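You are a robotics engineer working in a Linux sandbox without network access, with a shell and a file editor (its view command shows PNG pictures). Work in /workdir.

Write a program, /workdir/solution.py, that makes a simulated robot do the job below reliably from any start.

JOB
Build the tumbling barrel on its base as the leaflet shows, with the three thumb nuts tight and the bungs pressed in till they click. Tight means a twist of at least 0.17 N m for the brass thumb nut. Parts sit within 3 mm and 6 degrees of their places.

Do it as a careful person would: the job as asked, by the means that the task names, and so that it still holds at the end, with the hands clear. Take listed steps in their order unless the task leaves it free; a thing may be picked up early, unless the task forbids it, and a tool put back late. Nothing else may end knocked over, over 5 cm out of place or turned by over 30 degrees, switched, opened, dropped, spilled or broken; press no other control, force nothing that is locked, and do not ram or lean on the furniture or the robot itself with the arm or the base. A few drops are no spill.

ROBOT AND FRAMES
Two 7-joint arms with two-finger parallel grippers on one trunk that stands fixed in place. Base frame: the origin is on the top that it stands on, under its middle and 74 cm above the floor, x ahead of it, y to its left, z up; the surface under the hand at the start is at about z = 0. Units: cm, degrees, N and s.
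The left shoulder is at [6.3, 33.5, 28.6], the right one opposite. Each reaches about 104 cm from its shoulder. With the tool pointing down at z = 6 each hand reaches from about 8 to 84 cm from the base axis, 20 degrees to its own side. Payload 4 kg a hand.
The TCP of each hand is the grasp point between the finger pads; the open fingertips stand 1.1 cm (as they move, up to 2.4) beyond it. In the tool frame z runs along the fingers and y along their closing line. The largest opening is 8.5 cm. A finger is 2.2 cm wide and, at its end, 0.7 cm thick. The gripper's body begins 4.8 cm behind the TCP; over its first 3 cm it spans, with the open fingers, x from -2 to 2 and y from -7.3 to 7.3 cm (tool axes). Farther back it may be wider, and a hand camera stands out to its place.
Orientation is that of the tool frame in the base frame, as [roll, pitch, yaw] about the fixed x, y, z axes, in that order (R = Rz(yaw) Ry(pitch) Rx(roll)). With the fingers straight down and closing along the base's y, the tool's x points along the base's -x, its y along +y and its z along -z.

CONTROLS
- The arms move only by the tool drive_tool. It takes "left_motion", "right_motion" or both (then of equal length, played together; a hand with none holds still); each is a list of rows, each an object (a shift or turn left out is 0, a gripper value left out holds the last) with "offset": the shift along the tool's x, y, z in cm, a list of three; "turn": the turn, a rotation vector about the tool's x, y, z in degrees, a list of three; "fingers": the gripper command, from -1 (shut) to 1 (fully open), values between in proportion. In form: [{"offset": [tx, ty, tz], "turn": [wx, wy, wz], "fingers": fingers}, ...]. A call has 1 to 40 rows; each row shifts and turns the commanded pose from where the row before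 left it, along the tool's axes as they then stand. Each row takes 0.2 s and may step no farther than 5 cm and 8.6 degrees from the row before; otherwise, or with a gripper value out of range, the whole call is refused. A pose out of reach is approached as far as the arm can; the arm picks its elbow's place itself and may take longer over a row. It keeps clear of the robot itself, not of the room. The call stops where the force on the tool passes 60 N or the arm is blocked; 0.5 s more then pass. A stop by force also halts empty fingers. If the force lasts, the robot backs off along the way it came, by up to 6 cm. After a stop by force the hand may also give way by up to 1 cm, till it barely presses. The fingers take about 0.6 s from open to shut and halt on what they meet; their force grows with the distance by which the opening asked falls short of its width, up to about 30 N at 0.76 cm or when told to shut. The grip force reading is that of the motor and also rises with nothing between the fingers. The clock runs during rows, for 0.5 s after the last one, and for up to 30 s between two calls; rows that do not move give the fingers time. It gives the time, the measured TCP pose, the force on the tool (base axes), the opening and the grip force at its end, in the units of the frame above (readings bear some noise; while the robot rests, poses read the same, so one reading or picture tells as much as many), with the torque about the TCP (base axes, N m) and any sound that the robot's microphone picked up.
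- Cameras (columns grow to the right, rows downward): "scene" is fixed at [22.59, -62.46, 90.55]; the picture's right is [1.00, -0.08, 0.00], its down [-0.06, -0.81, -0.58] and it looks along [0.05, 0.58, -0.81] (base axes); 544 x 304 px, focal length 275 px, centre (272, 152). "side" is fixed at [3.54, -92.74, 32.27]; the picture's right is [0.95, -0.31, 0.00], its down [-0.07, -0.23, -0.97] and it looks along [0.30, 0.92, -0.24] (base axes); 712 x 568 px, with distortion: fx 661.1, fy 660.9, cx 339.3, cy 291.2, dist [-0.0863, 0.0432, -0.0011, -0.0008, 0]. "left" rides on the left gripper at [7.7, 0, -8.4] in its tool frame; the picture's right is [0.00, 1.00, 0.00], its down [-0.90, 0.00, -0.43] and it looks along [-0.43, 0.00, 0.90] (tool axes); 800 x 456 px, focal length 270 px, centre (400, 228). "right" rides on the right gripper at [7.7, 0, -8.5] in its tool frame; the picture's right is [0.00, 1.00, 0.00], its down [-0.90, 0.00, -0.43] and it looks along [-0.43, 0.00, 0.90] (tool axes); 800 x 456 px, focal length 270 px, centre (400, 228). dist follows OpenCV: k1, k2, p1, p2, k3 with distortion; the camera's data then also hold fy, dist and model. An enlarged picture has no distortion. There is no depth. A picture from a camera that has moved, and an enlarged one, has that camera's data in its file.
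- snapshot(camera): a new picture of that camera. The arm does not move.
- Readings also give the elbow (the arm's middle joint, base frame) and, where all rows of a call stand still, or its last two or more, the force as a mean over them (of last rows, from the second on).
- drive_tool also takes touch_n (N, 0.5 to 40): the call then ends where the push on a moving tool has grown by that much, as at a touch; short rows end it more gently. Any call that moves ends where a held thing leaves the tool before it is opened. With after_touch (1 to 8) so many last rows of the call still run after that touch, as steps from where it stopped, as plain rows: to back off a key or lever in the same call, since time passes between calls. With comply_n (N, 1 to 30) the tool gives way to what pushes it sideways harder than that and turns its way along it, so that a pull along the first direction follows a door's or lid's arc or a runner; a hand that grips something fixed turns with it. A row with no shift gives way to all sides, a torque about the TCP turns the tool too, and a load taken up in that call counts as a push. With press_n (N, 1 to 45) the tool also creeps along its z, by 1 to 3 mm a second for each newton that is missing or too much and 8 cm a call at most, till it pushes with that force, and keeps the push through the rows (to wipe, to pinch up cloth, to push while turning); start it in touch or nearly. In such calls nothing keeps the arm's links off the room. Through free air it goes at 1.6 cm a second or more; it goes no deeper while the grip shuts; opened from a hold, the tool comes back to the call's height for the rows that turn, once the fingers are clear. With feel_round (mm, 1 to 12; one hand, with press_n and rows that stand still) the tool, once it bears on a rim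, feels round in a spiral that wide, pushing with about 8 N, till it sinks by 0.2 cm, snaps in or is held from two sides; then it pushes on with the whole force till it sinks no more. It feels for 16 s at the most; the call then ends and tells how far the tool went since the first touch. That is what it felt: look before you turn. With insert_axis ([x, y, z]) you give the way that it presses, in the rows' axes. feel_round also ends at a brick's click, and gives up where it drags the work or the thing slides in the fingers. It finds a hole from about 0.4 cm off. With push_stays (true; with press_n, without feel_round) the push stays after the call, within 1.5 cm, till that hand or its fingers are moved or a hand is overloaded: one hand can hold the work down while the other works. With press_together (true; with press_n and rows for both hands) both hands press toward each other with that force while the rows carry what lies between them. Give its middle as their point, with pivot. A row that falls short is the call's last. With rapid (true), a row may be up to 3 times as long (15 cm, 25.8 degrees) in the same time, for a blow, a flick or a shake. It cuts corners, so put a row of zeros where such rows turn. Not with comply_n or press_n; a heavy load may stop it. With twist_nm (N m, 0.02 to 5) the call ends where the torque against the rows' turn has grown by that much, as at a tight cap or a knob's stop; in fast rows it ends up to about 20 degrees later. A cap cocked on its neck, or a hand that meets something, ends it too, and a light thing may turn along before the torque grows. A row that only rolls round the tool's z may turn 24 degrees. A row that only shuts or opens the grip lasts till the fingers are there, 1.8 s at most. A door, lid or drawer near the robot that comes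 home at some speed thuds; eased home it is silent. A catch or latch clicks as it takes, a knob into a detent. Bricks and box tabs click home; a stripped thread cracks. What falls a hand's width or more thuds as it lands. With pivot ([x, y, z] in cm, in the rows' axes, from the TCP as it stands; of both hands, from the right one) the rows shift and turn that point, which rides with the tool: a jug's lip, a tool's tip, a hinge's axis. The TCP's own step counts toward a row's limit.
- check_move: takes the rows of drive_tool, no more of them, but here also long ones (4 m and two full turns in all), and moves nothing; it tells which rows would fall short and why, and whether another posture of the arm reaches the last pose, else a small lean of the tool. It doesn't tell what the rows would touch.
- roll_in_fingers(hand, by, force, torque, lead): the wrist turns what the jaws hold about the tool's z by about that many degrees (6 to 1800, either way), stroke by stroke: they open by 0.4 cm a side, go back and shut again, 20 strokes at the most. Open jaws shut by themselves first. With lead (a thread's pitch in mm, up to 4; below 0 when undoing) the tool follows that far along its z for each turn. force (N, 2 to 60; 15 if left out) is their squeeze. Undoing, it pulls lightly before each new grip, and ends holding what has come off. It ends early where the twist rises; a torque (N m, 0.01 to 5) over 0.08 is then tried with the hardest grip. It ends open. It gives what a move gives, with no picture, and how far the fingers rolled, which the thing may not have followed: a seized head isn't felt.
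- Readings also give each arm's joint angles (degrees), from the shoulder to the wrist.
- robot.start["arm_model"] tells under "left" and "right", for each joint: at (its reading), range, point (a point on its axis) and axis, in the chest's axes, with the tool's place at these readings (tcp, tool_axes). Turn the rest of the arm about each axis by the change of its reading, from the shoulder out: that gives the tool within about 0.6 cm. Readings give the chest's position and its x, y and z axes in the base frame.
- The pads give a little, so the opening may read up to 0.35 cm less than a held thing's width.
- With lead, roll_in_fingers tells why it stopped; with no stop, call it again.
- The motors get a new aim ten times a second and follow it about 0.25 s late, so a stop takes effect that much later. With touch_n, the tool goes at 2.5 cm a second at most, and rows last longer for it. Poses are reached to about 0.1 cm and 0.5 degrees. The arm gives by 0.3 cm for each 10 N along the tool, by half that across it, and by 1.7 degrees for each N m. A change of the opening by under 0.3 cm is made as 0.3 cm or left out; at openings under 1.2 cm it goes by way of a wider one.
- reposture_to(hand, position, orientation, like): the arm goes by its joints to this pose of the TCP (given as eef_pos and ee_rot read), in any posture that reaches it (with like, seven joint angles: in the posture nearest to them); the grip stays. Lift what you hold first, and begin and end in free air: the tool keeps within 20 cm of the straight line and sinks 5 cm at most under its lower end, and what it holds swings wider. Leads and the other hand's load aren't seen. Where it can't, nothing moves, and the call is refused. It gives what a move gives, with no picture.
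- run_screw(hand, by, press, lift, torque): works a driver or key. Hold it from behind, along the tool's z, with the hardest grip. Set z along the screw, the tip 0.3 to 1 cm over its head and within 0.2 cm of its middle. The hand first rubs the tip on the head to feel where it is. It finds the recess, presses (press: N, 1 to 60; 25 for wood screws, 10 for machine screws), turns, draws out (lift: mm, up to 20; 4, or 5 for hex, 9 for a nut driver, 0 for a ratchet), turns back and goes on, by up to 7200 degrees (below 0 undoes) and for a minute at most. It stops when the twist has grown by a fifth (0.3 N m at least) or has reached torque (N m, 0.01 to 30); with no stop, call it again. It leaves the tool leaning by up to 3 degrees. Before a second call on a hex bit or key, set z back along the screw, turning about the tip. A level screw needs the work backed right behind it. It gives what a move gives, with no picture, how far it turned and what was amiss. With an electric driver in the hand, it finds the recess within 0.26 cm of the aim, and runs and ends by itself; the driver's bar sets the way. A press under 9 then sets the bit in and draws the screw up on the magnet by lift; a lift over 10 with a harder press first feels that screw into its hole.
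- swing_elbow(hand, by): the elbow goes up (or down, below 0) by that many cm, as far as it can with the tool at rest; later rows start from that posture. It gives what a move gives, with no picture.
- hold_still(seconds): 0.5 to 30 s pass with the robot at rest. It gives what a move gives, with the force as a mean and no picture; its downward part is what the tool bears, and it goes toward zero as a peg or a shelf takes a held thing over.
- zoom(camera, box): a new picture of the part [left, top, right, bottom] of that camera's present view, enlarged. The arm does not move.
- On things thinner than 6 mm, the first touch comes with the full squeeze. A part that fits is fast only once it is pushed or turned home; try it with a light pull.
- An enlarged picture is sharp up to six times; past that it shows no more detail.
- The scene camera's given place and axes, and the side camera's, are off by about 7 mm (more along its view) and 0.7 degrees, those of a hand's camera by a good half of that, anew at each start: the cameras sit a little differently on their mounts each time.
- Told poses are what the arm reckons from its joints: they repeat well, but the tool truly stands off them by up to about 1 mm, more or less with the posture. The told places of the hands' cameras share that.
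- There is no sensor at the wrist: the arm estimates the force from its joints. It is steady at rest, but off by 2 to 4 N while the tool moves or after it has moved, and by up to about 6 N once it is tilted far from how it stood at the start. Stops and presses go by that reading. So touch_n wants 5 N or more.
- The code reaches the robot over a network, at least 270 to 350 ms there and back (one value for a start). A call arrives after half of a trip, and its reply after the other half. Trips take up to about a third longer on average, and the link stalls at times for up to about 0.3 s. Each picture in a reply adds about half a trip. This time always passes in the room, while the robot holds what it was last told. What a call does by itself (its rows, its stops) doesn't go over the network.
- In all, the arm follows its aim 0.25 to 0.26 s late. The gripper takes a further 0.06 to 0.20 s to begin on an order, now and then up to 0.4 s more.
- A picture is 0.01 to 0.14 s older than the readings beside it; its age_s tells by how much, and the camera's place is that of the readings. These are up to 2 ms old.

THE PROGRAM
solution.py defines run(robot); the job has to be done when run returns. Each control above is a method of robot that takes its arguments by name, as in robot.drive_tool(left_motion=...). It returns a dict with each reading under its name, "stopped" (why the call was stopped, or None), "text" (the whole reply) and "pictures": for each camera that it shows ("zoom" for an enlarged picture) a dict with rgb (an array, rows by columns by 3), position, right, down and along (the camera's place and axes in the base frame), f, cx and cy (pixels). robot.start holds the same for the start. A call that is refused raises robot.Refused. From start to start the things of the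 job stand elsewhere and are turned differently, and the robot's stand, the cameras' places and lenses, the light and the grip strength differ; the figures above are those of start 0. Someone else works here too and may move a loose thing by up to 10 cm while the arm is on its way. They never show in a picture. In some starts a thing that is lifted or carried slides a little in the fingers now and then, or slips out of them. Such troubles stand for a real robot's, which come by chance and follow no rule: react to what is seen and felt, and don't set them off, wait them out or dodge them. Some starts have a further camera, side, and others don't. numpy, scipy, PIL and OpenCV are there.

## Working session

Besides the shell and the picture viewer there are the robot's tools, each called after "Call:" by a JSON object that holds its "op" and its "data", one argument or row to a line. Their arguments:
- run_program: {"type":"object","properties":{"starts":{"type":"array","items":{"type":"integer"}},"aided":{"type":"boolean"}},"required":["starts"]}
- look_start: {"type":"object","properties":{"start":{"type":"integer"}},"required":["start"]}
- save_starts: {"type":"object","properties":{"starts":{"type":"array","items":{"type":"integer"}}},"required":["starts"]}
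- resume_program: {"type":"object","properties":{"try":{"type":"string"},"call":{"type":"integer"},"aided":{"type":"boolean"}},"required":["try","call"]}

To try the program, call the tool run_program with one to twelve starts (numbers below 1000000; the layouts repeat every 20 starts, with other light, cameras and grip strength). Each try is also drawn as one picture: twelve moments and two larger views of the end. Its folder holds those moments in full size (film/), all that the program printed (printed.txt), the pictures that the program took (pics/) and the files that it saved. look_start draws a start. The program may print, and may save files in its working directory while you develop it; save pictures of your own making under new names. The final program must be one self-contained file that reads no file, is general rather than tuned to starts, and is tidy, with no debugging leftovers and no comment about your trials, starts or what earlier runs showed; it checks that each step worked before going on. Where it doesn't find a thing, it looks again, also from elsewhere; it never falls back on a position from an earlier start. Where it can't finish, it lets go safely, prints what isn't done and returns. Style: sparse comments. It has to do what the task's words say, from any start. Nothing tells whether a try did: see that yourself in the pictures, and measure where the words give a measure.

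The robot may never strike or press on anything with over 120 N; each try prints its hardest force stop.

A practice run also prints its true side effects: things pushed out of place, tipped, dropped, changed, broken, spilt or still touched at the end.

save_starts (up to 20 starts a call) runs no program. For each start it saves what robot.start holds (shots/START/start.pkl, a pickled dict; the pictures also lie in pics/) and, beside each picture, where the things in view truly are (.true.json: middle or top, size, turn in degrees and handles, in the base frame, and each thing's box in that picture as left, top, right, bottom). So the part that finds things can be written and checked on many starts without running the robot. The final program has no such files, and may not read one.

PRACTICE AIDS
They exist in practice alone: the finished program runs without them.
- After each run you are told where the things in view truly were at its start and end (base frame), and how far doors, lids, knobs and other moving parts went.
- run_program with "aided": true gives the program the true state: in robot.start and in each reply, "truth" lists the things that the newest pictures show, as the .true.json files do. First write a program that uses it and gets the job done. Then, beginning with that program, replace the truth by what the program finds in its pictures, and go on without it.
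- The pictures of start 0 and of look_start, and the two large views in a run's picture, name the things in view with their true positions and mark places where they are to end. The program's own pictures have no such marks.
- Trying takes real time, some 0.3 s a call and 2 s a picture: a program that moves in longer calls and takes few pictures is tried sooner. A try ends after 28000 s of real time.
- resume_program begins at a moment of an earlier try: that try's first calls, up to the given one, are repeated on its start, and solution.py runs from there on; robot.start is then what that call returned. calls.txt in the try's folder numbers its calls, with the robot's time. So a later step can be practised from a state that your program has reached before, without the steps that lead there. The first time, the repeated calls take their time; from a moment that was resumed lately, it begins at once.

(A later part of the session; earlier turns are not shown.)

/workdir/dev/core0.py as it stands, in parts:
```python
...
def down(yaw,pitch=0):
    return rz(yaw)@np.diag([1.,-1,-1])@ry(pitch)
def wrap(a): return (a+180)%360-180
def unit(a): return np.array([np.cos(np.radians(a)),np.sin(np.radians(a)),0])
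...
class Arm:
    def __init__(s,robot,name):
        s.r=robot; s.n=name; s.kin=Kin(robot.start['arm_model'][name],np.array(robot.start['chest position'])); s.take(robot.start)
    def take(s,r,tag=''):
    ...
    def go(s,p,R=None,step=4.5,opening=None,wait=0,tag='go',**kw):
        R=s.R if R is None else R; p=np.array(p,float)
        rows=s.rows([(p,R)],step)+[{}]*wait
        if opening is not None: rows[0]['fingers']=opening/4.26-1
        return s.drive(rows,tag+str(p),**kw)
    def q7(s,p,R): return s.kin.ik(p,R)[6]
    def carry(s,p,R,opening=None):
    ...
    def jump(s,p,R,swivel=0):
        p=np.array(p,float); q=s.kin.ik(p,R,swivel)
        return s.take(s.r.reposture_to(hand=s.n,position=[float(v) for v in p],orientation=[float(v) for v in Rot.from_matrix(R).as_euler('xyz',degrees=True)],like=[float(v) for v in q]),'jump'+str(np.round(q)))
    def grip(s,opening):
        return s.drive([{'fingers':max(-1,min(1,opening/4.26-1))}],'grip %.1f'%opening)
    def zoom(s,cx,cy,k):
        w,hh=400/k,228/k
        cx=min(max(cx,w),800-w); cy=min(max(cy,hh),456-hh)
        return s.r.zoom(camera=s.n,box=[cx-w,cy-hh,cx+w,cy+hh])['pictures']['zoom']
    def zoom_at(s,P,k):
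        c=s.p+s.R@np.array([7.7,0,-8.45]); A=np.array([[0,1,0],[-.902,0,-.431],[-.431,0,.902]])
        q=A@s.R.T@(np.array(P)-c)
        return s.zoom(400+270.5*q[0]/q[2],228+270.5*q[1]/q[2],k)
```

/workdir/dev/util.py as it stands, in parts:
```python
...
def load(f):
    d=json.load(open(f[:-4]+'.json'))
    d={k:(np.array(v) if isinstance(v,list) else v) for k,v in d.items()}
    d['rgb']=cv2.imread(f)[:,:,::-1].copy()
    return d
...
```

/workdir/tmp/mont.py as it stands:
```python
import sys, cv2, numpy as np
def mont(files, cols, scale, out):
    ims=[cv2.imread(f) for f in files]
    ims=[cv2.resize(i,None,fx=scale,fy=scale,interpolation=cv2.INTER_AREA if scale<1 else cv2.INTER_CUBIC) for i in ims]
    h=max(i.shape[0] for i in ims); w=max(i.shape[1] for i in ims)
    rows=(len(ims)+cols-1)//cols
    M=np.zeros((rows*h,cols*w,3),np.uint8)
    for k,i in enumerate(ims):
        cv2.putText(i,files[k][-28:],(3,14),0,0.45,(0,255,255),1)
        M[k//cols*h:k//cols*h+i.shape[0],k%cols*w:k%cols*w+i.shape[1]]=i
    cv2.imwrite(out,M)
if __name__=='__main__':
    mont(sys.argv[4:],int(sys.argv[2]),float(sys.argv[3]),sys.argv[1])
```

View /workdir/tmp/o.png

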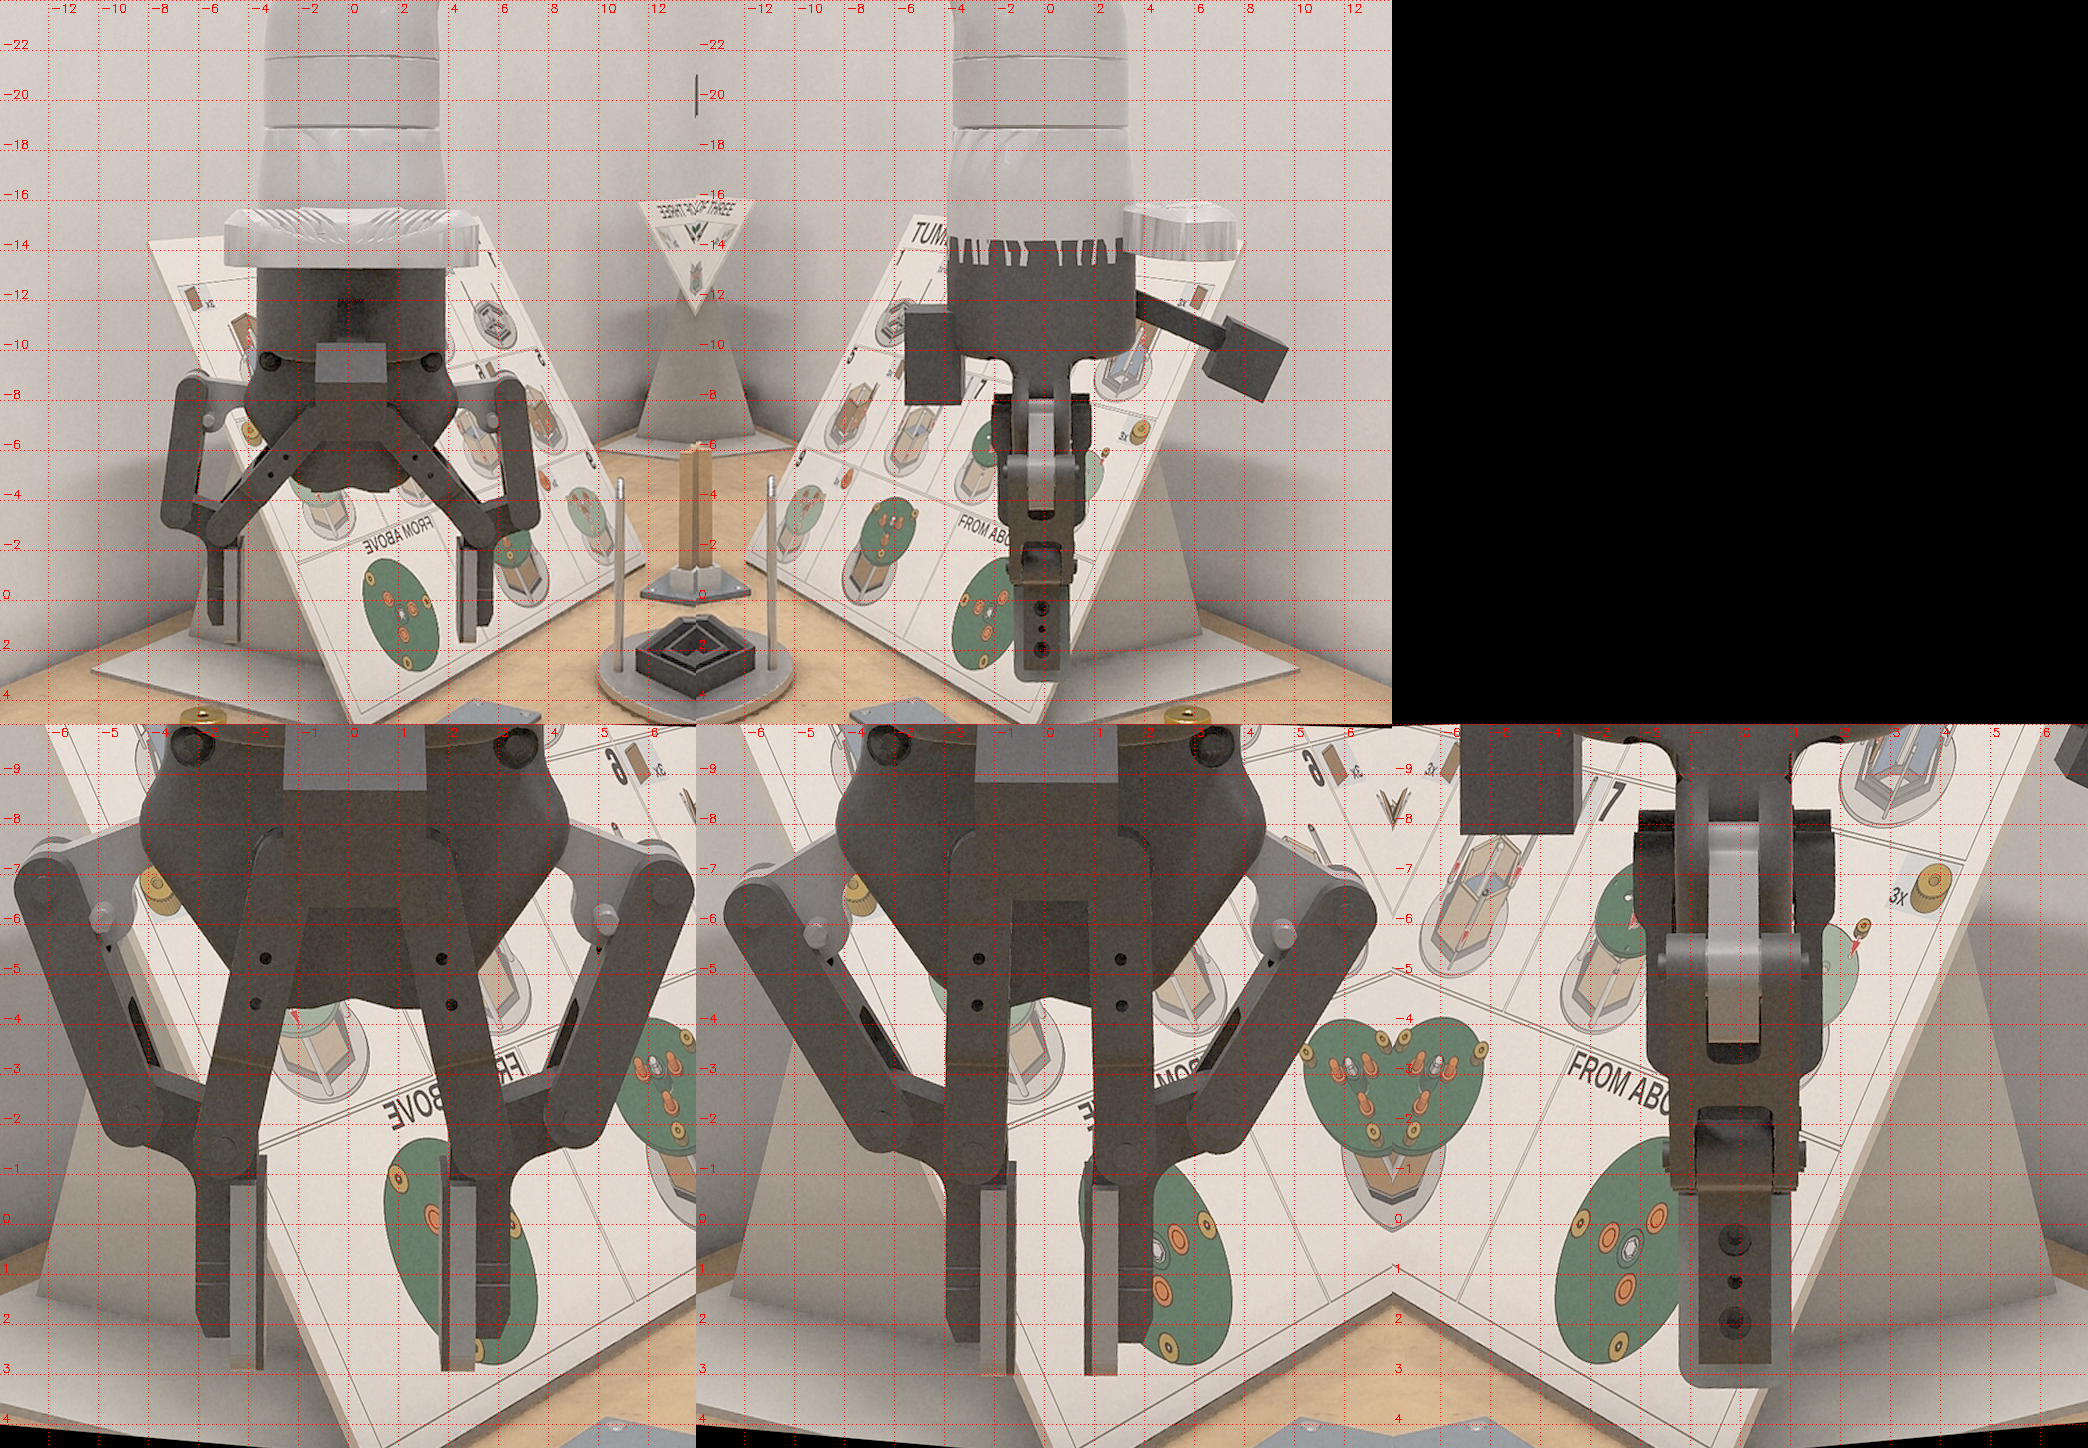

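```bash
cd /workdir; cat > dev/e5.py <<'EOF'
def fine(a,p,R):
    for i in range(3):
        e=np.linalg.norm(a.p-p); r=np.degrees(Rot.from_matrix(a.R.T@R).magnitude())
        if e<0.06 and r<0.3: break
        a.go(p,R,tag='fine')
def best_yaw(a,P,Q,yaw,turn,period=180):
    return min((yaw+k*period for k in range(360//period)),key=lambda y:max(abs(a.q7(P,down(y))),abs(a.q7(Q,down(y+turn)))))
def transfer(a,name,src,dst,yaw,turn,top,over,wide,thick,mouth,out=0):
    P=src+[0,0,top+2.43-over]; Q=dst+[0,0,top+0.2+2.43-over]
    R0,R1=down(yaw),down(yaw+turn)
    print('---',name,yaw,turn)
    a.carry(P*[1,1,0]+[0,0,20],R0,opening=wide)
    a.zoom_at(src+[0,0,top],3)
    a.go(P+[0,0,3],R0); fine(a,P+[0,0,3],R0)
    a.go(P,R0,step=1.5)
    a.grip(0)
    a.go(P+[0,0,3],R0,step=1)
    high=P[2]-0.6+16
    a.go(P*[1,1,0]+[0,0,high],R0)
    a.carry(Q*[1,1,0]+[0,0,high],R1)
    pre=Q+[0,0,mouth-0.8+0.4]
    a.go(Q*[1,1,0]+[0,0,max(pre[2],Q[2]+10.5)]+out,R1); fine(a,Q*[1,1,0]+[0,0,max(pre[2],Q[2]+10.5)]+out,R1)
    a.zoom(400,250,2.2)
    if mouth<5:
        a.go(pre+out,R1,step=.5,touch_n=8)
        a.go(pre,R1); fine(a,pre,R1)
        a.zoom(400,250,2.2)
    a.go(Q-[0,0,.15],R1,step=.2 if mouth<5 else .4,touch_n=10)
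    print('short by',a.p[2]-Q[2])
    a.grip(thick+.6)
    a.go(a.p*[1,1,0]+[0,0,20],R1,step=2)
def run(robot):
    L,R=Arm(robot,'left'),Arm(robot,'right')
    L.jump(L.kin.S+unit(50)*32+[0,0,6],down(50+90))
    B=np.array([36.5,-20,0]); Z=np.array([0,0,12])
    R.jump(B+[0,10,26],down(90))
    src=B+[7.5,27.5,0]
    transfer(R,'axle',src,B,90,-30,14.6,3,3.2,1.6,2.2)
    for x,an in zip((-1,-5.5,-10),(30,150,270)):
        src=B+[x,27.5,0]; dst=B+unit(an)*3.16
        y=best_yaw(R,src+Z,dst+Z,90,an+180-90,360) 
        transfer(R,'vane',src,dst,90,wrap(an-90) if an!=270 else 180,10.4,2.2,2.2,.5,2.2)
    for x,an in zip((10,6,2,-2,-6,-10),range(0,360,60)):
        src=B+[x,18,0]; dst=B+unit(an)*5.6
        y=best_yaw(R,src+Z,dst+Z,90,an)
        transfer(R,'stave',src,dst,y,an,10.6,1.5,2.2,.8,2.2,out=unit(an)*.3)
    for x,an in zip((7,0,-7),(90,210,330)):
        src=B+[x,34.4,0]; dst=B+unit(an)*8.5
        y=min((an,an+180),key=lambda y:abs(R.q7(dst+Z,down(y))))
        transfer(R,'tube',src,dst,90,y-90,10.6,2.5,3,1.4,12.5)
    R.carry(B+[5,0,22],down(150)); R.zoom_at(B+[0,0,10],1.5)
EOF
cat dev/core0.py dev/e5.py > solution.py
```

```text
(no output)
```

Call:
{"op": "run_program", "data": {
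  "starts": [14]
}}

```text
start 14: the program ran to its end; ended at 482 s after 281 calls; force stops 0; side effects: none; picture: runs/008_start14/film.png
truly, at the start (base frame, cm): wooden stave middle [26.5, -2.0, 5.6], turned -90.0 degrees; wooden stave middle [30.5, -2.0, 5.6], turned -90.0 degrees; wooden stave middle [34.5, -2.0, 5.6], turned -90.0 degrees; wooden stave middle [38.5, -2.0, 5.6], turned -90.0 degrees; wooden stave middle [42.5, -2.0, 5.6], turned -90.0 degrees; wooden stave middle [46.5, -2.0, 5.6], turned -90.0 degrees; blue vane middle [26.5, 7.5, 5.5], turned -90.0 degrees; blue vane middle [31.0, 7.5, 5.5], turned -90.0 degrees; blue vane middle [35.5, 7.5, 5.5], turned -90.0 degrees; six-sided axle middle [44.0, 7.5, 7.6], turned -90.0 degrees; spacer tube middle [29.5, 14.4, 5.6], turned -90.0 degrees; spacer tube middle [36.5, 14.4, 5.6], turned -90.0 degrees; spacer tube middle [43.5, 14.4, 5.6], turned -90.0 degrees; green end plate middle [23.9, -49.6, 1.9], turned 12.0 degrees; brass thumb nut middle [57.4, -49.0, 0.8], turned -104.0 degrees; orange bung middle [22.4, -21.7, 1.2], turned -71.0 degrees
truly, at the end (base frame, cm): wooden stave middle [39.4, -24.8, 5.8], turned -150.0 degrees; wooden stave middle [33.7, -24.9, 5.8], turned 150.0 degrees; wooden stave middle [30.9, -20.1, 5.8], turned 90.0 degrees; wooden stave middle [33.7, -15.1, 5.8], turned 30.0 degrees; wooden stave middle [39.4, -15.2, 5.8], turned -30.0 degrees; wooden stave middle [42.1, -20.0, 5.8], turned -90.0 degrees; blue vane middle [36.5, -23.2, 5.7], turned 90.0 degrees; blue vane middle [33.7, -18.4, 5.7], turned -30.0 degrees; blue vane middle [39.3, -18.4, 5.7], turned -150.0 degrees; six-sided axle middle [36.5, -20.0, 7.8],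 turned -120.0 degrees; spacer tube middle [43.8, -24.3, 5.8], turned 150.0 degrees; spacer tube middle [29.2, -24.2, 5.8], turned -167.0 degrees; spacer tube middle [36.5, -11.5, 5.8], turned -90.0 degrees; green end plate middle [23.9, -49.6, 1.9], turned 12.0 degrees; brass thumb nut middle [57.4, -49.0, 0.8], turned -104.0 degrees; orange bung middle [22.4, -21.7, 1.2], turned -71.0 degrees
2   90. ] F [1.8 1.1 0.4] T [-0.2, 0.3, -0.18] op 2.95 0.1 q [60 39 -6 83  5 58 23]  
 451.2 r fine[29.5  14.4  13.53] [29.55 14.42 13.56] [180.   -0.3  90. ] F [ 1.1  0.8 -0.8] T [-0.16, 0.24, -0.27] op 2.95 0.1 q [60 39 -6 84  5 57 23]  
 452.2 r fine[29.5  14.4  13.53] [29.54 14.41 13.54] [180.   -0.3  90. ] F [ 1.   0.7 -0.8] T [-0.15, 0.24, -0.26] op 2.95 0.2 q [60 39 -6 84  5 57 23]  
 453.7 r go[29.5  14.4  10.53] [29.48 14.36 10.46] [179.8   0.2  90. ] F [0.1 0.9 0.8] T [-0.33, 0.01, 0.03] op 2.95 0.1 q [61 41 -5 85  4 54 23]  
 455.1 r grip 0.0 [29.48 14.35 10.48] [179.8   0.2  90. ] F [-0.1  0.9  1.1] T [-0.34, 0.02, 0.03] op 1.4 36.3 q [61 41 -5 85  4 54 23]  
 456.9 r go[29.5  14.4  13.53] [29.51 14.42 13.56] [179.8   0.2  90. ] F [-0.5  0.9 -1.4] T [-0.31, -0.06, 0.06] op 1.4 35.6 q [61 39 -5 83  4 58 23]  
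 458.4 r go[29.5  14.4  25.93] [29.51 14.42 25.91] [-179.7    0.2   90. ] F [-1.   0.  -1.2] T [-0.07, 0.12, -0.03] op 1.4 36.3 q [60 33 -6 71  3 77 24]  
 462.4 r carry[ 43.86 -24.25  25.93] [ 43.82 -24.36  25.81] [180.    0.1 -30. ] F [ 1.3  1.3 -0.4] T [-0.23, 0.46, -0.01] op 1.4 35.8 q [ 34  14  27 101  -7  67 -35]  
 463.4 r go[ 43.86 -24.25  22.83] [ 43.91 -24.14  22.83] [-179.6    0.2  -29.9] F [-0.1 -0.5  1.4] T [-0.16, 0.17, 0.07] op 1.4 36.0 q [ 33  16  26 104  -8  61 -34]  
 464.5 r fine[ 43.86 -24.25  22.83] [ 43.88 -24.23  22.84] [179.9   0.  -29.9] F [ 0.8 -0.4  0.3] T [-0.16, 0.33, 0.01] op 1.4 35.1 q [ 33  16  26 104  -8  62 -34]  
 472.3 r go[ 43.86 -24.25  10.58] [ 43.8  -24.27  10.67] [180.   -0.3 -30.4] F [-2.3  0.8  0.8] T [-0.1, 0.01, 0.01] op 1.4 36.1 q [ 30  28  23 115 -16  40 -27] stopped in row 31 (right hand): the force on the tool changed by as much as was asked; the commanded pose now lies on the row's line, as far along as the tool got ["stopped in row 31 (right hand): the force on the tool changed by as much as was asked; the commanded pose now lies on the row's line, as far along as the tool got"]
short by -0.05999999999999872
 473.7 r grip 2.0 [ 43.9  -24.37  10.64] [-180.    -0.3  -30. ] F [-1.8  0.7 -0.6] T [-0.28, -0.03, -0.17] op 1.94 0.0 q [ 30  28  23 115 -16  40 -26]  
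 475.7 r go[ 43.9  -24.37  20.  ] [ 43.9  -24.33  20.01] [-180.     0.   -30.1] F [ 0.1 -0.5 -1. ] T [-0.12, -0.03, -0.04] op 1.94 0.1 q [ 33  19  26 107 -10  57 -32]  
 481.2 r carry[ 41.5 -20.   22. ] [ 41.55 -19.97  22.08] [-179.9   -0.2  150.1] F [-0.3  0.3 -0.6] T [-0.19, -0.07, -0.07] op 1.94 0.0 q [ 11  16 -11 106   3  59 127]
```

```bash
cd /workdir; d=$(ls -d runs/* | tail -1); grep -v 'fine\|carry' $d/printed.txt | cut -c1-200 | head -70; grep 'short by\|---' $d/printed.txt | tr '\n' ' '
```

```text
  12.2 l jump[-50.   1.  -0.  98.   0.  81. -90.] [26.57 57.45 34.58] [179.9   0.1 139.7] F [ 0.8  0.2 -2.3] T [0.18, 0.14, 0.04] op 8.53 0.1 q [-36   1  14  99   0  80 -89]  
  23.5 r jump[ 37.  13.  -0. 101.   0.  66.  53.] [ 36.5  -10.04  26.03] [-179.9    0.1   89.9] F [ 0.8 -0.4 -0.1] T [0.02, 0.22, -0.11] op 8.53 0.0 q [ 34  13  -3 100   1  66  52]  
--- axle 90 -30
  27.8 r go[44.    7.5  17.03] [44.1   7.46 17.18] [-179.7    0.2   89.8] F [-0.8 -1.1  0.6] T [0.09, 0.01, -0.15] op 3.24 0.0 q [45 40 -3 74  2 66 42]  
  33.1 r go[44.    7.5  14.03] [43.92  7.46 13.95] [-179.6    0.2   89.8] F [ 0.8  0.  -1.1] T [-0.04, 0.25, 0.06] op 3.24 0.0 q [45 42 -3 77  2 62 42]  
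  34.6 r grip 0.0 [43.95  7.45 13.98] [-179.8    0.2   89.8] F [ 1.2 -0.1 -0.7] T [-0.01, 0.19, 0.03] op 1.58 36.0 q [45 42 -3 77  2 62 42]  
  36.2 r go[44.    7.5  17.03] [43.96  7.48 17.05] [-179.9   -0.3   89.8] F [ 0.4  0.4 -1.2] T [-0.19, 0.06, -0.01] op 1.58 35.6 q [45 40 -3 75  2 66 42]  
  37.8 r go[44.    7.5  29.43] [44.04  7.54 29.47] [179.9  -0.1  90.2] F [ 0.3  0.1 -1. ] T [-0.07, 0.23, -0.14] op 1.58 36.0 q [46 35 -2 60  1 85 43]  
  41.6 r go[ 36.5  -20.    24.73] [ 36.54 -19.95  24.74] [-180.    -0.1   60.1] F [ 1.1 -1.2 -0.3] T [0.18, 0.4, -0.02] op 1.58 36.2 q [ 27   7   5 111  -1  62  38]  
  47.7 r go[ 36.5  -20.    16.03] [ 36.47 -19.99  16.07] [179.9  -0.2  59.6] F [ 0.6 -0.1 -0.2] T [-0.02, 0.09, 0.06] op 1.58 35.9 q [ 29  15   8 120  -3  45  40]  
  48.7 r go[ 36.5  -20.    16.03] [ 36.55 -20.01  16.06] [-179.7    0.2   60. ] F [ 0.  -0.8 -0.5] T [0.0, 0.04, 0.07] op 1.58 35.6 q [ 29  15   8 120  -3  46  40]  
  53.1 r go[ 36.5  -20.    14.08] [ 36.46 -20.02  14.43] [179.9   0.2  60. ] F [-0.7 -1.5  8.9] T [0.09, 0.18, 0.06] op 1.58 36.3 q [ 29  17   7 122  -3  42  40]  
short by 0.1999999999999993
  54.7 r grip 2.2 [ 36.43 -20.03  14.42] [179.9   0.1  60.1] F [ 0.5 -0.6  0.9] T [0.08, 0.05, 0.04] op 2.2 0.0 q [ 29  17   7 122  -3  42  40]  
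  56.2 r go[ 36.43 -20.03  20.  ] [ 36.46 -19.99  19.76] [179.8   0.   60. ] F [ 0.4 -0.5 -0.1] T [-0.04, 0.09, -0.06] op 2.2 0.1 q [ 29  11   7 117  -2  52  39]  
--- vane 90 -60
  60.3 r go[35.5   7.5  13.63] [35.61  7.45 13.7 ] [179.8  -0.2  89.8] F [-0.3 -0.9  1.2] T [0.02, -0.03, -0.01] op 2.2 0.0 q [51 36 -4 90  3 54 34]  
  64.9 r go[35.5   7.5  10.63] [35.49  7.42 10.55] [-180.    -0.2   90.2] F [-1.1  1.3  0.5] T [-0.26, -0.06, 0.13] op 2.2 0.0 q [51 38 -4 92  3 50 34]  
  66.3 r grip 0.0 [35.51  7.41 10.6 ] [180.    0.   90.1] F [-0.5  0.6  0. ] T [-0.16, 0.04, 0.05] op 0.47 33.0 q [51 38 -4 92  3 50 34]  
  68.0 r go[35.5   7.5  13.63] [35.52  7.47 13.67] [180.    0.   90.1] F [-0.2 -0.4 -1.8] T [-0.13, 0.21, -0.04] op 0.47 32.6 q [51 36 -4 90  3 55 34]  
  69.4 r go[35.5   7.5  26.03] [35.48  7.55 26.06] [179.9   0.1  89.7] F [-0.8 -0.5 -0.6] T [-0.1, -0.01, -0.19] op 0.47 33.2 q [51 28 -5 78  3 74 34]  
  73.2 r go[ 39.24 -18.42  21.33] [ 39.3  -18.39  21.4 ] [179.9   0.   30.1] F [ 0.4 -0.4  0.4] T [-0.1, 0.19, -0.12] op 0.47 32.7 q [ 33  14  12 110  -3  57  10]  
  81.3 r go[ 39.24 -18.42  12.63] [ 39.22 -18.44  12.61] [-179.8   -0.2   30.1] F [-0.3  0.1  0.2] T [-0.23, 0.09, -0.14] op 0.47 32.9 q [ 32  22  12 118  -7  40  14]  
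  82.3 r go[ 39.24 -18.42  12.63] [ 39.29 -18.4   12.68] [179.8   0.1  30.1] F [-0.3  0.2 -0.4] T [-0.27, 0.1, -0.17] op 0.47 32.9 q [ 33  22  12 118  -7  41  13]  
  86.8 r go[ 39.24 -18.42  10.68] [ 39.21 -18.44  11.27] [-179.8   -0.2   30.1] F [ 0.9 -1.4  1.6] T [0.01, 0.19, 0.05] op 0.47 33.0 q [ 32  24  11 119  -8  38  15] stopped in row 10 (right hand): the
short by 0.4400000000000013
  88.0 r grip 1.1 [ 39.21 -18.44  11.26] [-179.8   -0.2   29.6] F [ 0.8 -0.9  1.2] T [-0.05, 0.16, 0.03] op 1.08 0.1 q [ 32  24  11 119  -8  38  14]  
  89.8 r go[ 39.21 -18.44  20.  ] [ 39.2  -18.4   20.07] [-179.8   -0.2   30.1] F [-0.3 -0.4 -0.7] T [0.08, -0.05, 0.0] op 1.08 0.2 q [ 33  14  12 111  -4  54  11]  
--- vane 90 60
  94.2 r go[31.    7.5  13.63] [31.09  7.41 13.62] [180.    0.1  89.6] F [ 0.9 -1.2 -0.6] T [-0.06, 0.26, -0.12] op 2.2 0.0 q [54 33 -6 95  4 52 28]  
  96.5 r go[31.    7.5  10.63] [30.99  7.49 10.55] [180.    0.2  90.2] F [ 0.3 -0.7  1.4] T [-0.06, 0.14, -0.04] op 2.2 0.1 q [54 36 -6 97  5 48 28]  
  97.9 r grip 0.0 [30.99  7.49 10.59] [180.    0.1  90.2] F [ 0.3 -0.7  1.6] T [-0.05, 0.15, -0.06] op 0.47 33.0 q [54 36 -6 97  5 48 28]  
  99.5 r go[31.    7.5  13.63] [31.    7.5  13.69] [-179.6   -0.2   89.6] F [ 0.8  0.3 -0.4] T [-0.11, 0.2, -0.18] op 0.47 33.0 q [54 33 -7 95  4 52 28]  
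 101.0 r go[31.    7.5  26.03] [30.91  7.44 25.98] [179.6   0.2  90.3] F [-0.5 -0.1  0.6] T [-0.11, 0.09, -0.12] op 0.47 33.3 q [54 25 -6 83  3 72 29]  
 104.8 r go[ 33.76 -18.42  21.33] [ 33.82 -18.4   21.39] [-179.9   -0.1  149.9] F [ 0.8 -0.5  1.1] T [-0.12, 0.24, 0.0] op 0.47 32.9 q [ 11   9 -19 116   3  55 119]  
 112.9 r go[ 33.76 -18.42  12.63] [ 33.78 -18.4   12.66] [-179.6   -0.1  150. ] F [-0.7  0.3  0.2] T [-0.23, 0.12, 0.11] op 0.47 33.1 q [ 14  19 -17 125   9  38 113]  
 114.0 r go[ 33.76 -18.42  12.63] [ 33.76 -18.42  12.67] [179.8   0.3 150. ] F [ 0.  -0.2  0.6] T [-0.13, 0.14, 0.03] op 0.47 32.9 q [ 14  18 -17 126   9  37 113]  
 120.6 r go[ 33.76 -18.42  10.68] [ 33.75 -18.4   10.8 ] [179.9   0.2 150. ] F [-0.2 -0.8  1.5] T [0.03, 0.08, 0.02] op 0.47 32.8 q [ 14  21 -16 127  11  33 111] stopped in row 10 (right hand): the fo
short by -0.029999999999997584
 121.9 r grip 1.1 [ 33.8  -18.4   10.79] [180.   -0.2 150.1] F [ 0.2 -0.7  1.4] T [-0.04, 0.03, -0.09] op 1.08 0.1 q [ 14  21 -17 127  10  34 112]  
 123.7 r go[ 33.8 -18.4  20. ] [ 33.74 -18.37  20.04] [179.9  -0.1 150.1] F [ 0.4  0.7 -1.4] T [-0.26, 0.28, 0.01] op 1.08 0.1 q [ 10  10 -20 118   4  52 118]  
--- vane 90 180
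 128.1 r go[26.5   7.5  13.63] [26.53  7.45 13.59] [-179.7    0.    90. ] F [ 0.2 -0.6  0.4] T [-0.03, 0.23, -0.04] op 2.2 0.0 q [ 69  30   9 100  -6  50  33]  
 130.6 r go[26.5   7.5  10.63] [26.45  7.45 10.69] [179.8   0.1  89.9] F [-1.3 -0.8  0.9] T [0.02, -0.25, 0.16] op 2.2 0.2 q [ 70  33  10 102  -7  46  34]  
 132.0 r grip 0.0 [26.47  7.46 10.73] [-179.7   -0.2   90. ] F [-0.3 -0.5  0.7] T [-0.05, -0.1, 0.02] op 0.47 32.9 q [ 69  33  10 102  -8  46  34]  
 133.5 r go[26.5   7.5  13.63] [26.47  7.53 13.65] [179.7   0.   90. ] F [ 0.3 -0.7 -0.4] T [0.0, 0.16, -0.24] op 0.47 33.3 q [ 70  30  10 100  -6  50  33]  
 134.9 r go[26.5   7.5  26.03] [26.55  7.47 25.97] [179.8   0.   89.9] F [ 0.8 -0.4 -1.4] T [-0.09, 0.04, -0.02] op 0.47 33.4 q [71 22 12 88 -4 70 31]  
 141.6 r go[ 36.5  -23.16  21.33] [ 36.51 -23.19  21.26] [-179.9   -0.1  -90.3] F [-0.2  0.   1.4] T [-0.19, 0.09, 0.1] op 0.47 33.2 q [ 65  11  56 118 -11  56 -94]  
 149.9 r go[ 36.5  -23.16  12.63] [ 36.57 -23.11  12.68] [-179.8    0.3  -90.2] F [ 0.6 -0.5  0.5] T [0.02, 0.32, -0.04] op 0.47 33.1 q [ 54  22  48 126 -25  41 -80]  
 150.9 r go[ 36.5  -23.16  12.63] [ 36.41 -23.17  12.6 ] [-179.9   -0.1  -89.7] F [ 1.3 -0.1  0. ] T [-0.05, 0.36, -0.02] op 0.47 33.2 q [ 55  22  48 126 -25  41 -80]  
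 157.4 r go[ 36.5  -23.16  10.68] [ 36.47 -23.19  10.95] [179.9   0.2 -89.9] F [-0.2  0.   3. ] T [-0.09, 0.12, 0.02] op 0.47 33.1 q [ 52  24  45 127 -28  38 -76]  
short by 0.120000000000001
 158.9 r grip 1.1 [ 36.48 -23.18  10.7 ] [179.9   0.2 -89.9] F [ 0.5 -0.5  0. ] T [0.04, 0.24, 0.01] op 1.08 0.1 q [ 52  25  45 127 -29  38 -76]  
 160.7 r go[ 36.48 -23.18  20.  ] [ 36.46 -23.22  20.1 ] [-179.8    0.2  -90. ] F [ 1.9  1.1 -1.6] T [-0.22, 0.31, -0.05] op 1.08 0.1 q [ 64  13  56 119 -13  54 -91]  
--- stave 90 0
 167.9 r go[46.5  -2.   14.53] [46.41 -2.06 14.59] [179.9  -0.1  89.8] F [0.  0.2 0.9] T [-0.19, 0.0, -0.07] op 2.2 0.1 q [41 36  6 88 -4 57 56]  
 172.6 r go[46.5  -2.   11.53] [46.44 -2.04 11.52] [179.9   0.5  90. ] F [ 0.5 -0.3  1.7] T [-0.22, 0.05, 0.13] op 2.2 0.0 q [41 38  6 89 -4 53 56]  
 174.0 r grip 0.0 [46.45 -2.03 11.56] [179.9   0.4  90. ] F [ 0.5 -0.3  2. ] T [-0.2, 0.06, 0.12] op 0.79 35.9 q [41 38  6 89 -4 53 56]  
 175.4 r go[46.5  -2.   14.53] [46.51 -1.96 14.54] [179.8   0.   90. ] F [-0.4  0.3 -0.6] T [-0.14, 0.07, -0.13] op 0.79 34.8 q [41 36  5 88 -4 57 56]  
 176.9 r go[46.5  -2.   26.93] [46.51 -1.99 26.91] [180.    0.1  90. ] F [ 0.4 -0.8 -1. ] T [0.06, 0.13, -0.04] op 0.79 36.3 q [41 29  7 75 -3 76 55]  
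 180.0 r go[ 42.4  -20.    22.23] [ 42.42 -20.01  22.2 ] [-179.9    0.1   90. ] F [-0.4 -0.8 -1.3] T [0.0, 0.12, -0.15] op 0.79 36.1 q [ 26  16   8 105  -2  60  73]  
 184.9 r go[ 42.4  -20.    13.53] [ 42.37 -19.97  13.5 ] [-179.9   -0.4   90. ] F [-0.9  0.   1.1] T [-0.11, 0.05, 0.06] op 0.79 35.7 q [ 25  24   8 113  -5  44  76]  
 186.0 r go[ 42.1  -20.    13.53] [ 42.18 -20.01  13.53] [-179.9    0.1   89.9] F [ 0.   0.1 -0.4] T [-0.08, 0.19, 0.04] op 0.79 35.7 q [ 26  23   8 113  -5  44  75]  
 190.3 r go[ 42.1  -20.    11.58] [ 42.04 -20.    11.76] [179.9   0.   90. ] F [-1.5 -1.3  3. ] T [-0.29, -0.07, -0.01] op 0.79 35.6 q [ 26  25   8 115  -5  40  76]  
short by 0.030000000000001137
 191.6 r grip 1.4 [ 42.05 -19.98  11.64] [179.9   0.   90. ] F [-1.6 -1.1  0.5] T [-0.05, -0.12, 0.06] op 1.4 0.0 q [ 26  25   8 115  -5  40  76]  
 193.4 r go[ 42.05 -19.98  20.  ] [ 42.02 -19.97  20.04] [179.8   0.   90.1] F [ 0.  -1.  -0.6] T [0.08, 0.14, -0.19] op 1.4 0.1 q [ 26  17   8 108  -3  55  73]  
--- stave 90 60
 197.9 r go[42.5  -2.   14.53] [42.45 -2.05 14.54] [179.9   0.   90. ] F [ 1.3 -0.5 -0.1] T [-0.12, 0.32, -0.01] op 2.2 0.0 q [44 32  6 94 -4 54 53]  
 203.2 r go[42.5  -2.   11.53] [42.53 -2.04 11.54] [179.9   0.   90. ] F [-1.  -0.5 -0.1] T [-0.05, 0.07, 0.03] op 2.2 0.1 q [44 35  6 96 -4 49 54]  
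--- axle 90 -30 short by 0.1999999999999993 --- vane 90 -60 short by 0.4400000000000013 --- vane 90 60 short by -0.029999999999997584 --- vane 90 180 short by 0.120000000000001 --- stave 90 0 short by 0.030000000000001137 --- stave 90 60 short by 0.010000000000001563 --- stave 270 120 short by 0.040000000000000924 --- stave 90 180 short by -0.019999999999997797 --- stave 90 240 short by 0.030000000000001137 --- stave 90 300 short by -0.00999999999999801 --- tube 90 0 short by -0.06999999999999851 --- tube 90 300 short by 0.02000000000000135 --- tube 90 240 short by -0.05999999999999872 
```

```bash
cd /workdir; d=runs/008_start14; f=($d/pics/*zoom.png); echo ${#f[@]}; python3 tmp/mont.py tmp/m1.png 3 0.8 ${f[0]} ${f[1]} ${f[2]} ${f[3]} ${f[4]} ${f[5]} ${f[12]} ${f[13]} ${f[14]} ${f[27]} ${f[28]} ${f[29]} ${f[30]} ${f[31]} ${f[36]}; tail -3 $d/calls.txt
```

```text
37
279 475.7 s drive_tool
280 481.2 s drive_tool
281 481.5 s zoom
```

View /workdir/tmp/m1.png

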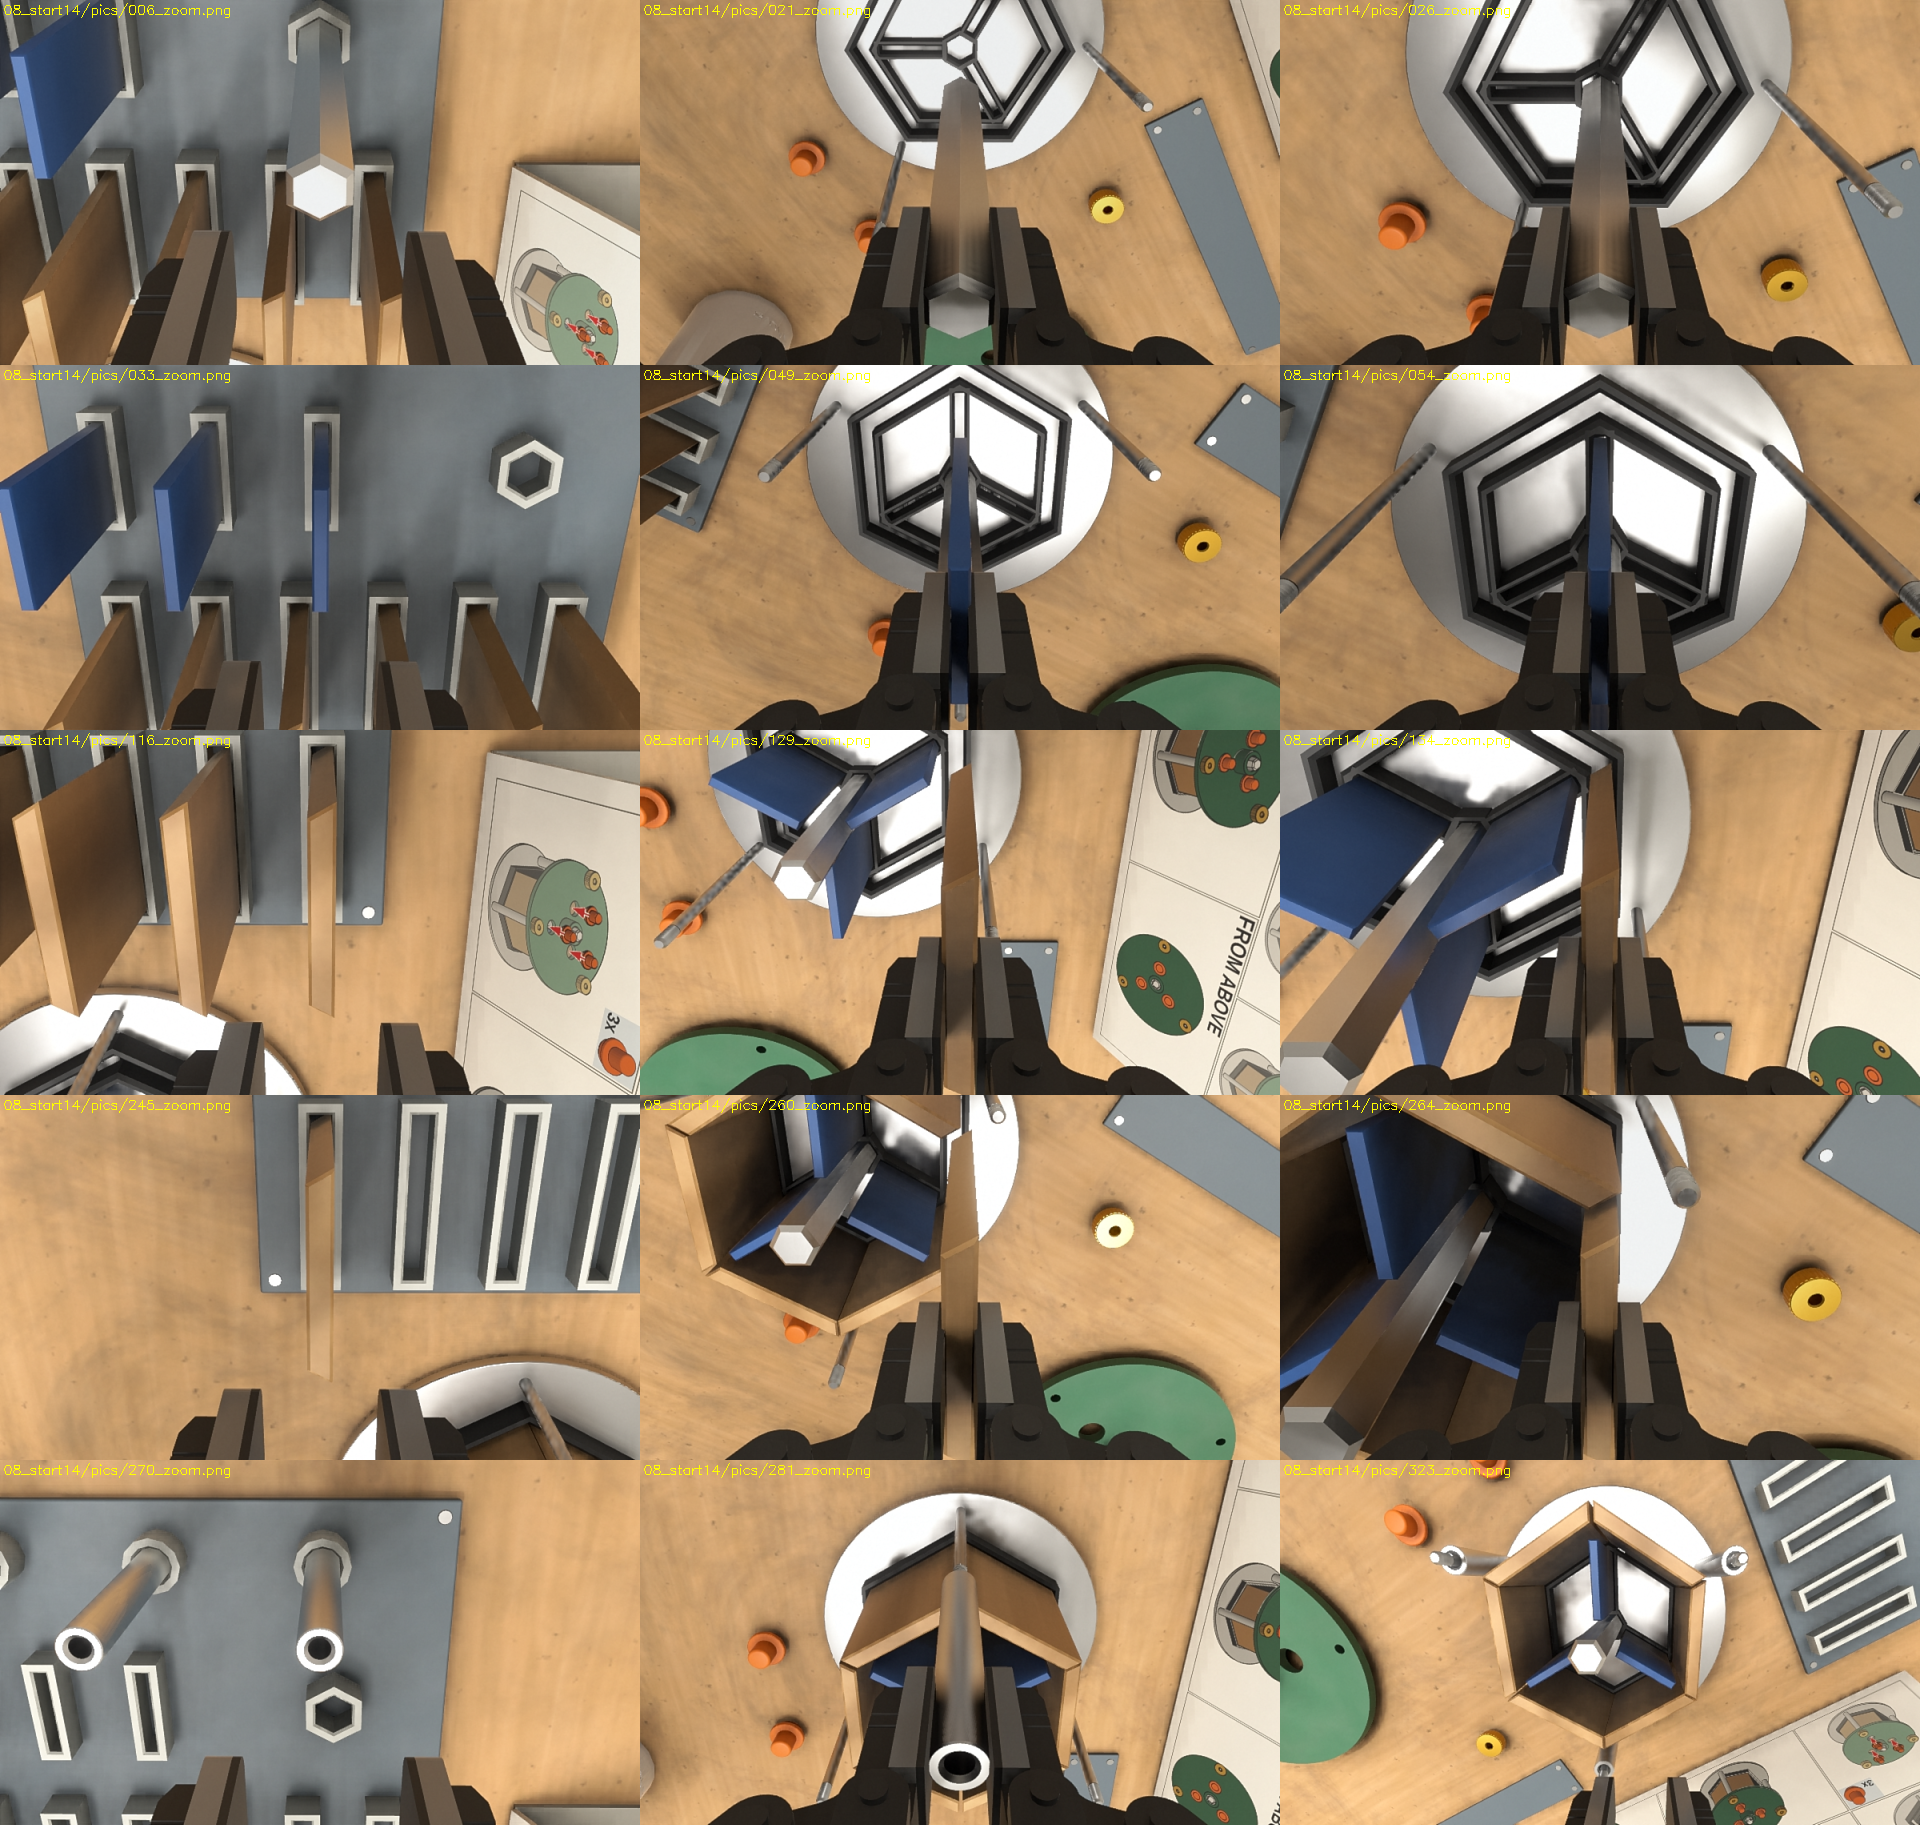

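```bash
cd /workdir; cat > dev/e6.py <<'EOF'
def fixzoom(robot,name,P,half):
    c=robot.snapshot(camera=name)['pictures'][name]; q=np.array([c['right'],c['down'],c['along']])@(np.array(P)-c['position'])
    u,v=c['cx']+c['f']*q[0]/q[2],c['cy']+c['f']*q[1]/q[2]; h=c['f']*half/q[2]; H,W=c['rgb'].shape[:2]
    return robot.zoom(camera=name,box=[max(0,u-h*1.25),max(0,v-h),min(W,u+h*1.25),min(H,v+h)])['pictures']['zoom']
def run(robot):
    print(robot.start.keys())
    robot.start.update(robot.hold_still(seconds=.5))
    if 'arm_model' not in robot.start: robot.start['arm_model']=MODEL
    L,R=Arm(robot,'left'),Arm(robot,'right')
    B=np.array([36.5,-20,0]); P=np.array([23.9,-49.6,0])
    for yaw,off,z in ((90,[0,0,0],22),(30,[0,0,0],20),(-40,[0,0,0],20),(-110,[0,0,0],20),(-48,[0,0,0],12)):
        R.carry(P+off+[0,0,z],down(yaw)); R.zoom_at(P+[0,0,1.4],1.9 if z>15 else 1.3)
    R.zoom_at(P+[0,0,3],5)
    R.go(P+[0,0,4.0],down(-48),opening=5,step=1.5)
    R.grip(0); R.zoom(400,228,1.0)
    R.go(P+[0,0,20],down(-48),step=2); R.zoom(400,228,1.0)
    Q=np.array([40,-48,32.])
    R.carry(Q,down(-48))
    L.jump([42,-18,24],down(90,0))
    L.go([40,-22,18],down(90,-45)@np.eye(3))
    L.zoom_at(Q-[0,0,3],2)
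    L.zoom(400,228,1)
    fixzoom(robot,'side',Q-[0,0,3],11)
EOF
python3 - <<'EOF'
import pickle
S=pickle.load(open('/workdir/shots/14/start.pkl','rb'))
open('/workdir/dev/model14.py','w').write('MODEL='+repr(S['arm_model'])+'\n')
print(S['pictures']['side']['position'])
EOF
cat dev/core0.py dev/model14.py dev/e6.py > solution.py
```

```text
[  -6.79 -110.01   37.9 ]
```

```bash
cd /workdir; sed -i 's/Q=np.array(\[40,-48,32.\])/Q=np.array([42,-50,41.])/; s/L.jump(\[42,-18,24\],down(90,0))/L.jump([42,-10,28],down(90,-20))/; s/L.go(\[40,-22,18\],down(90,-45)@np.eye(3))/L.go([42,-27,24],down(90,-70))/' dev/e6.py; cat dev/core0.py dev/model14.py dev/e6.py > solution.py
```

```text
(no output)
```

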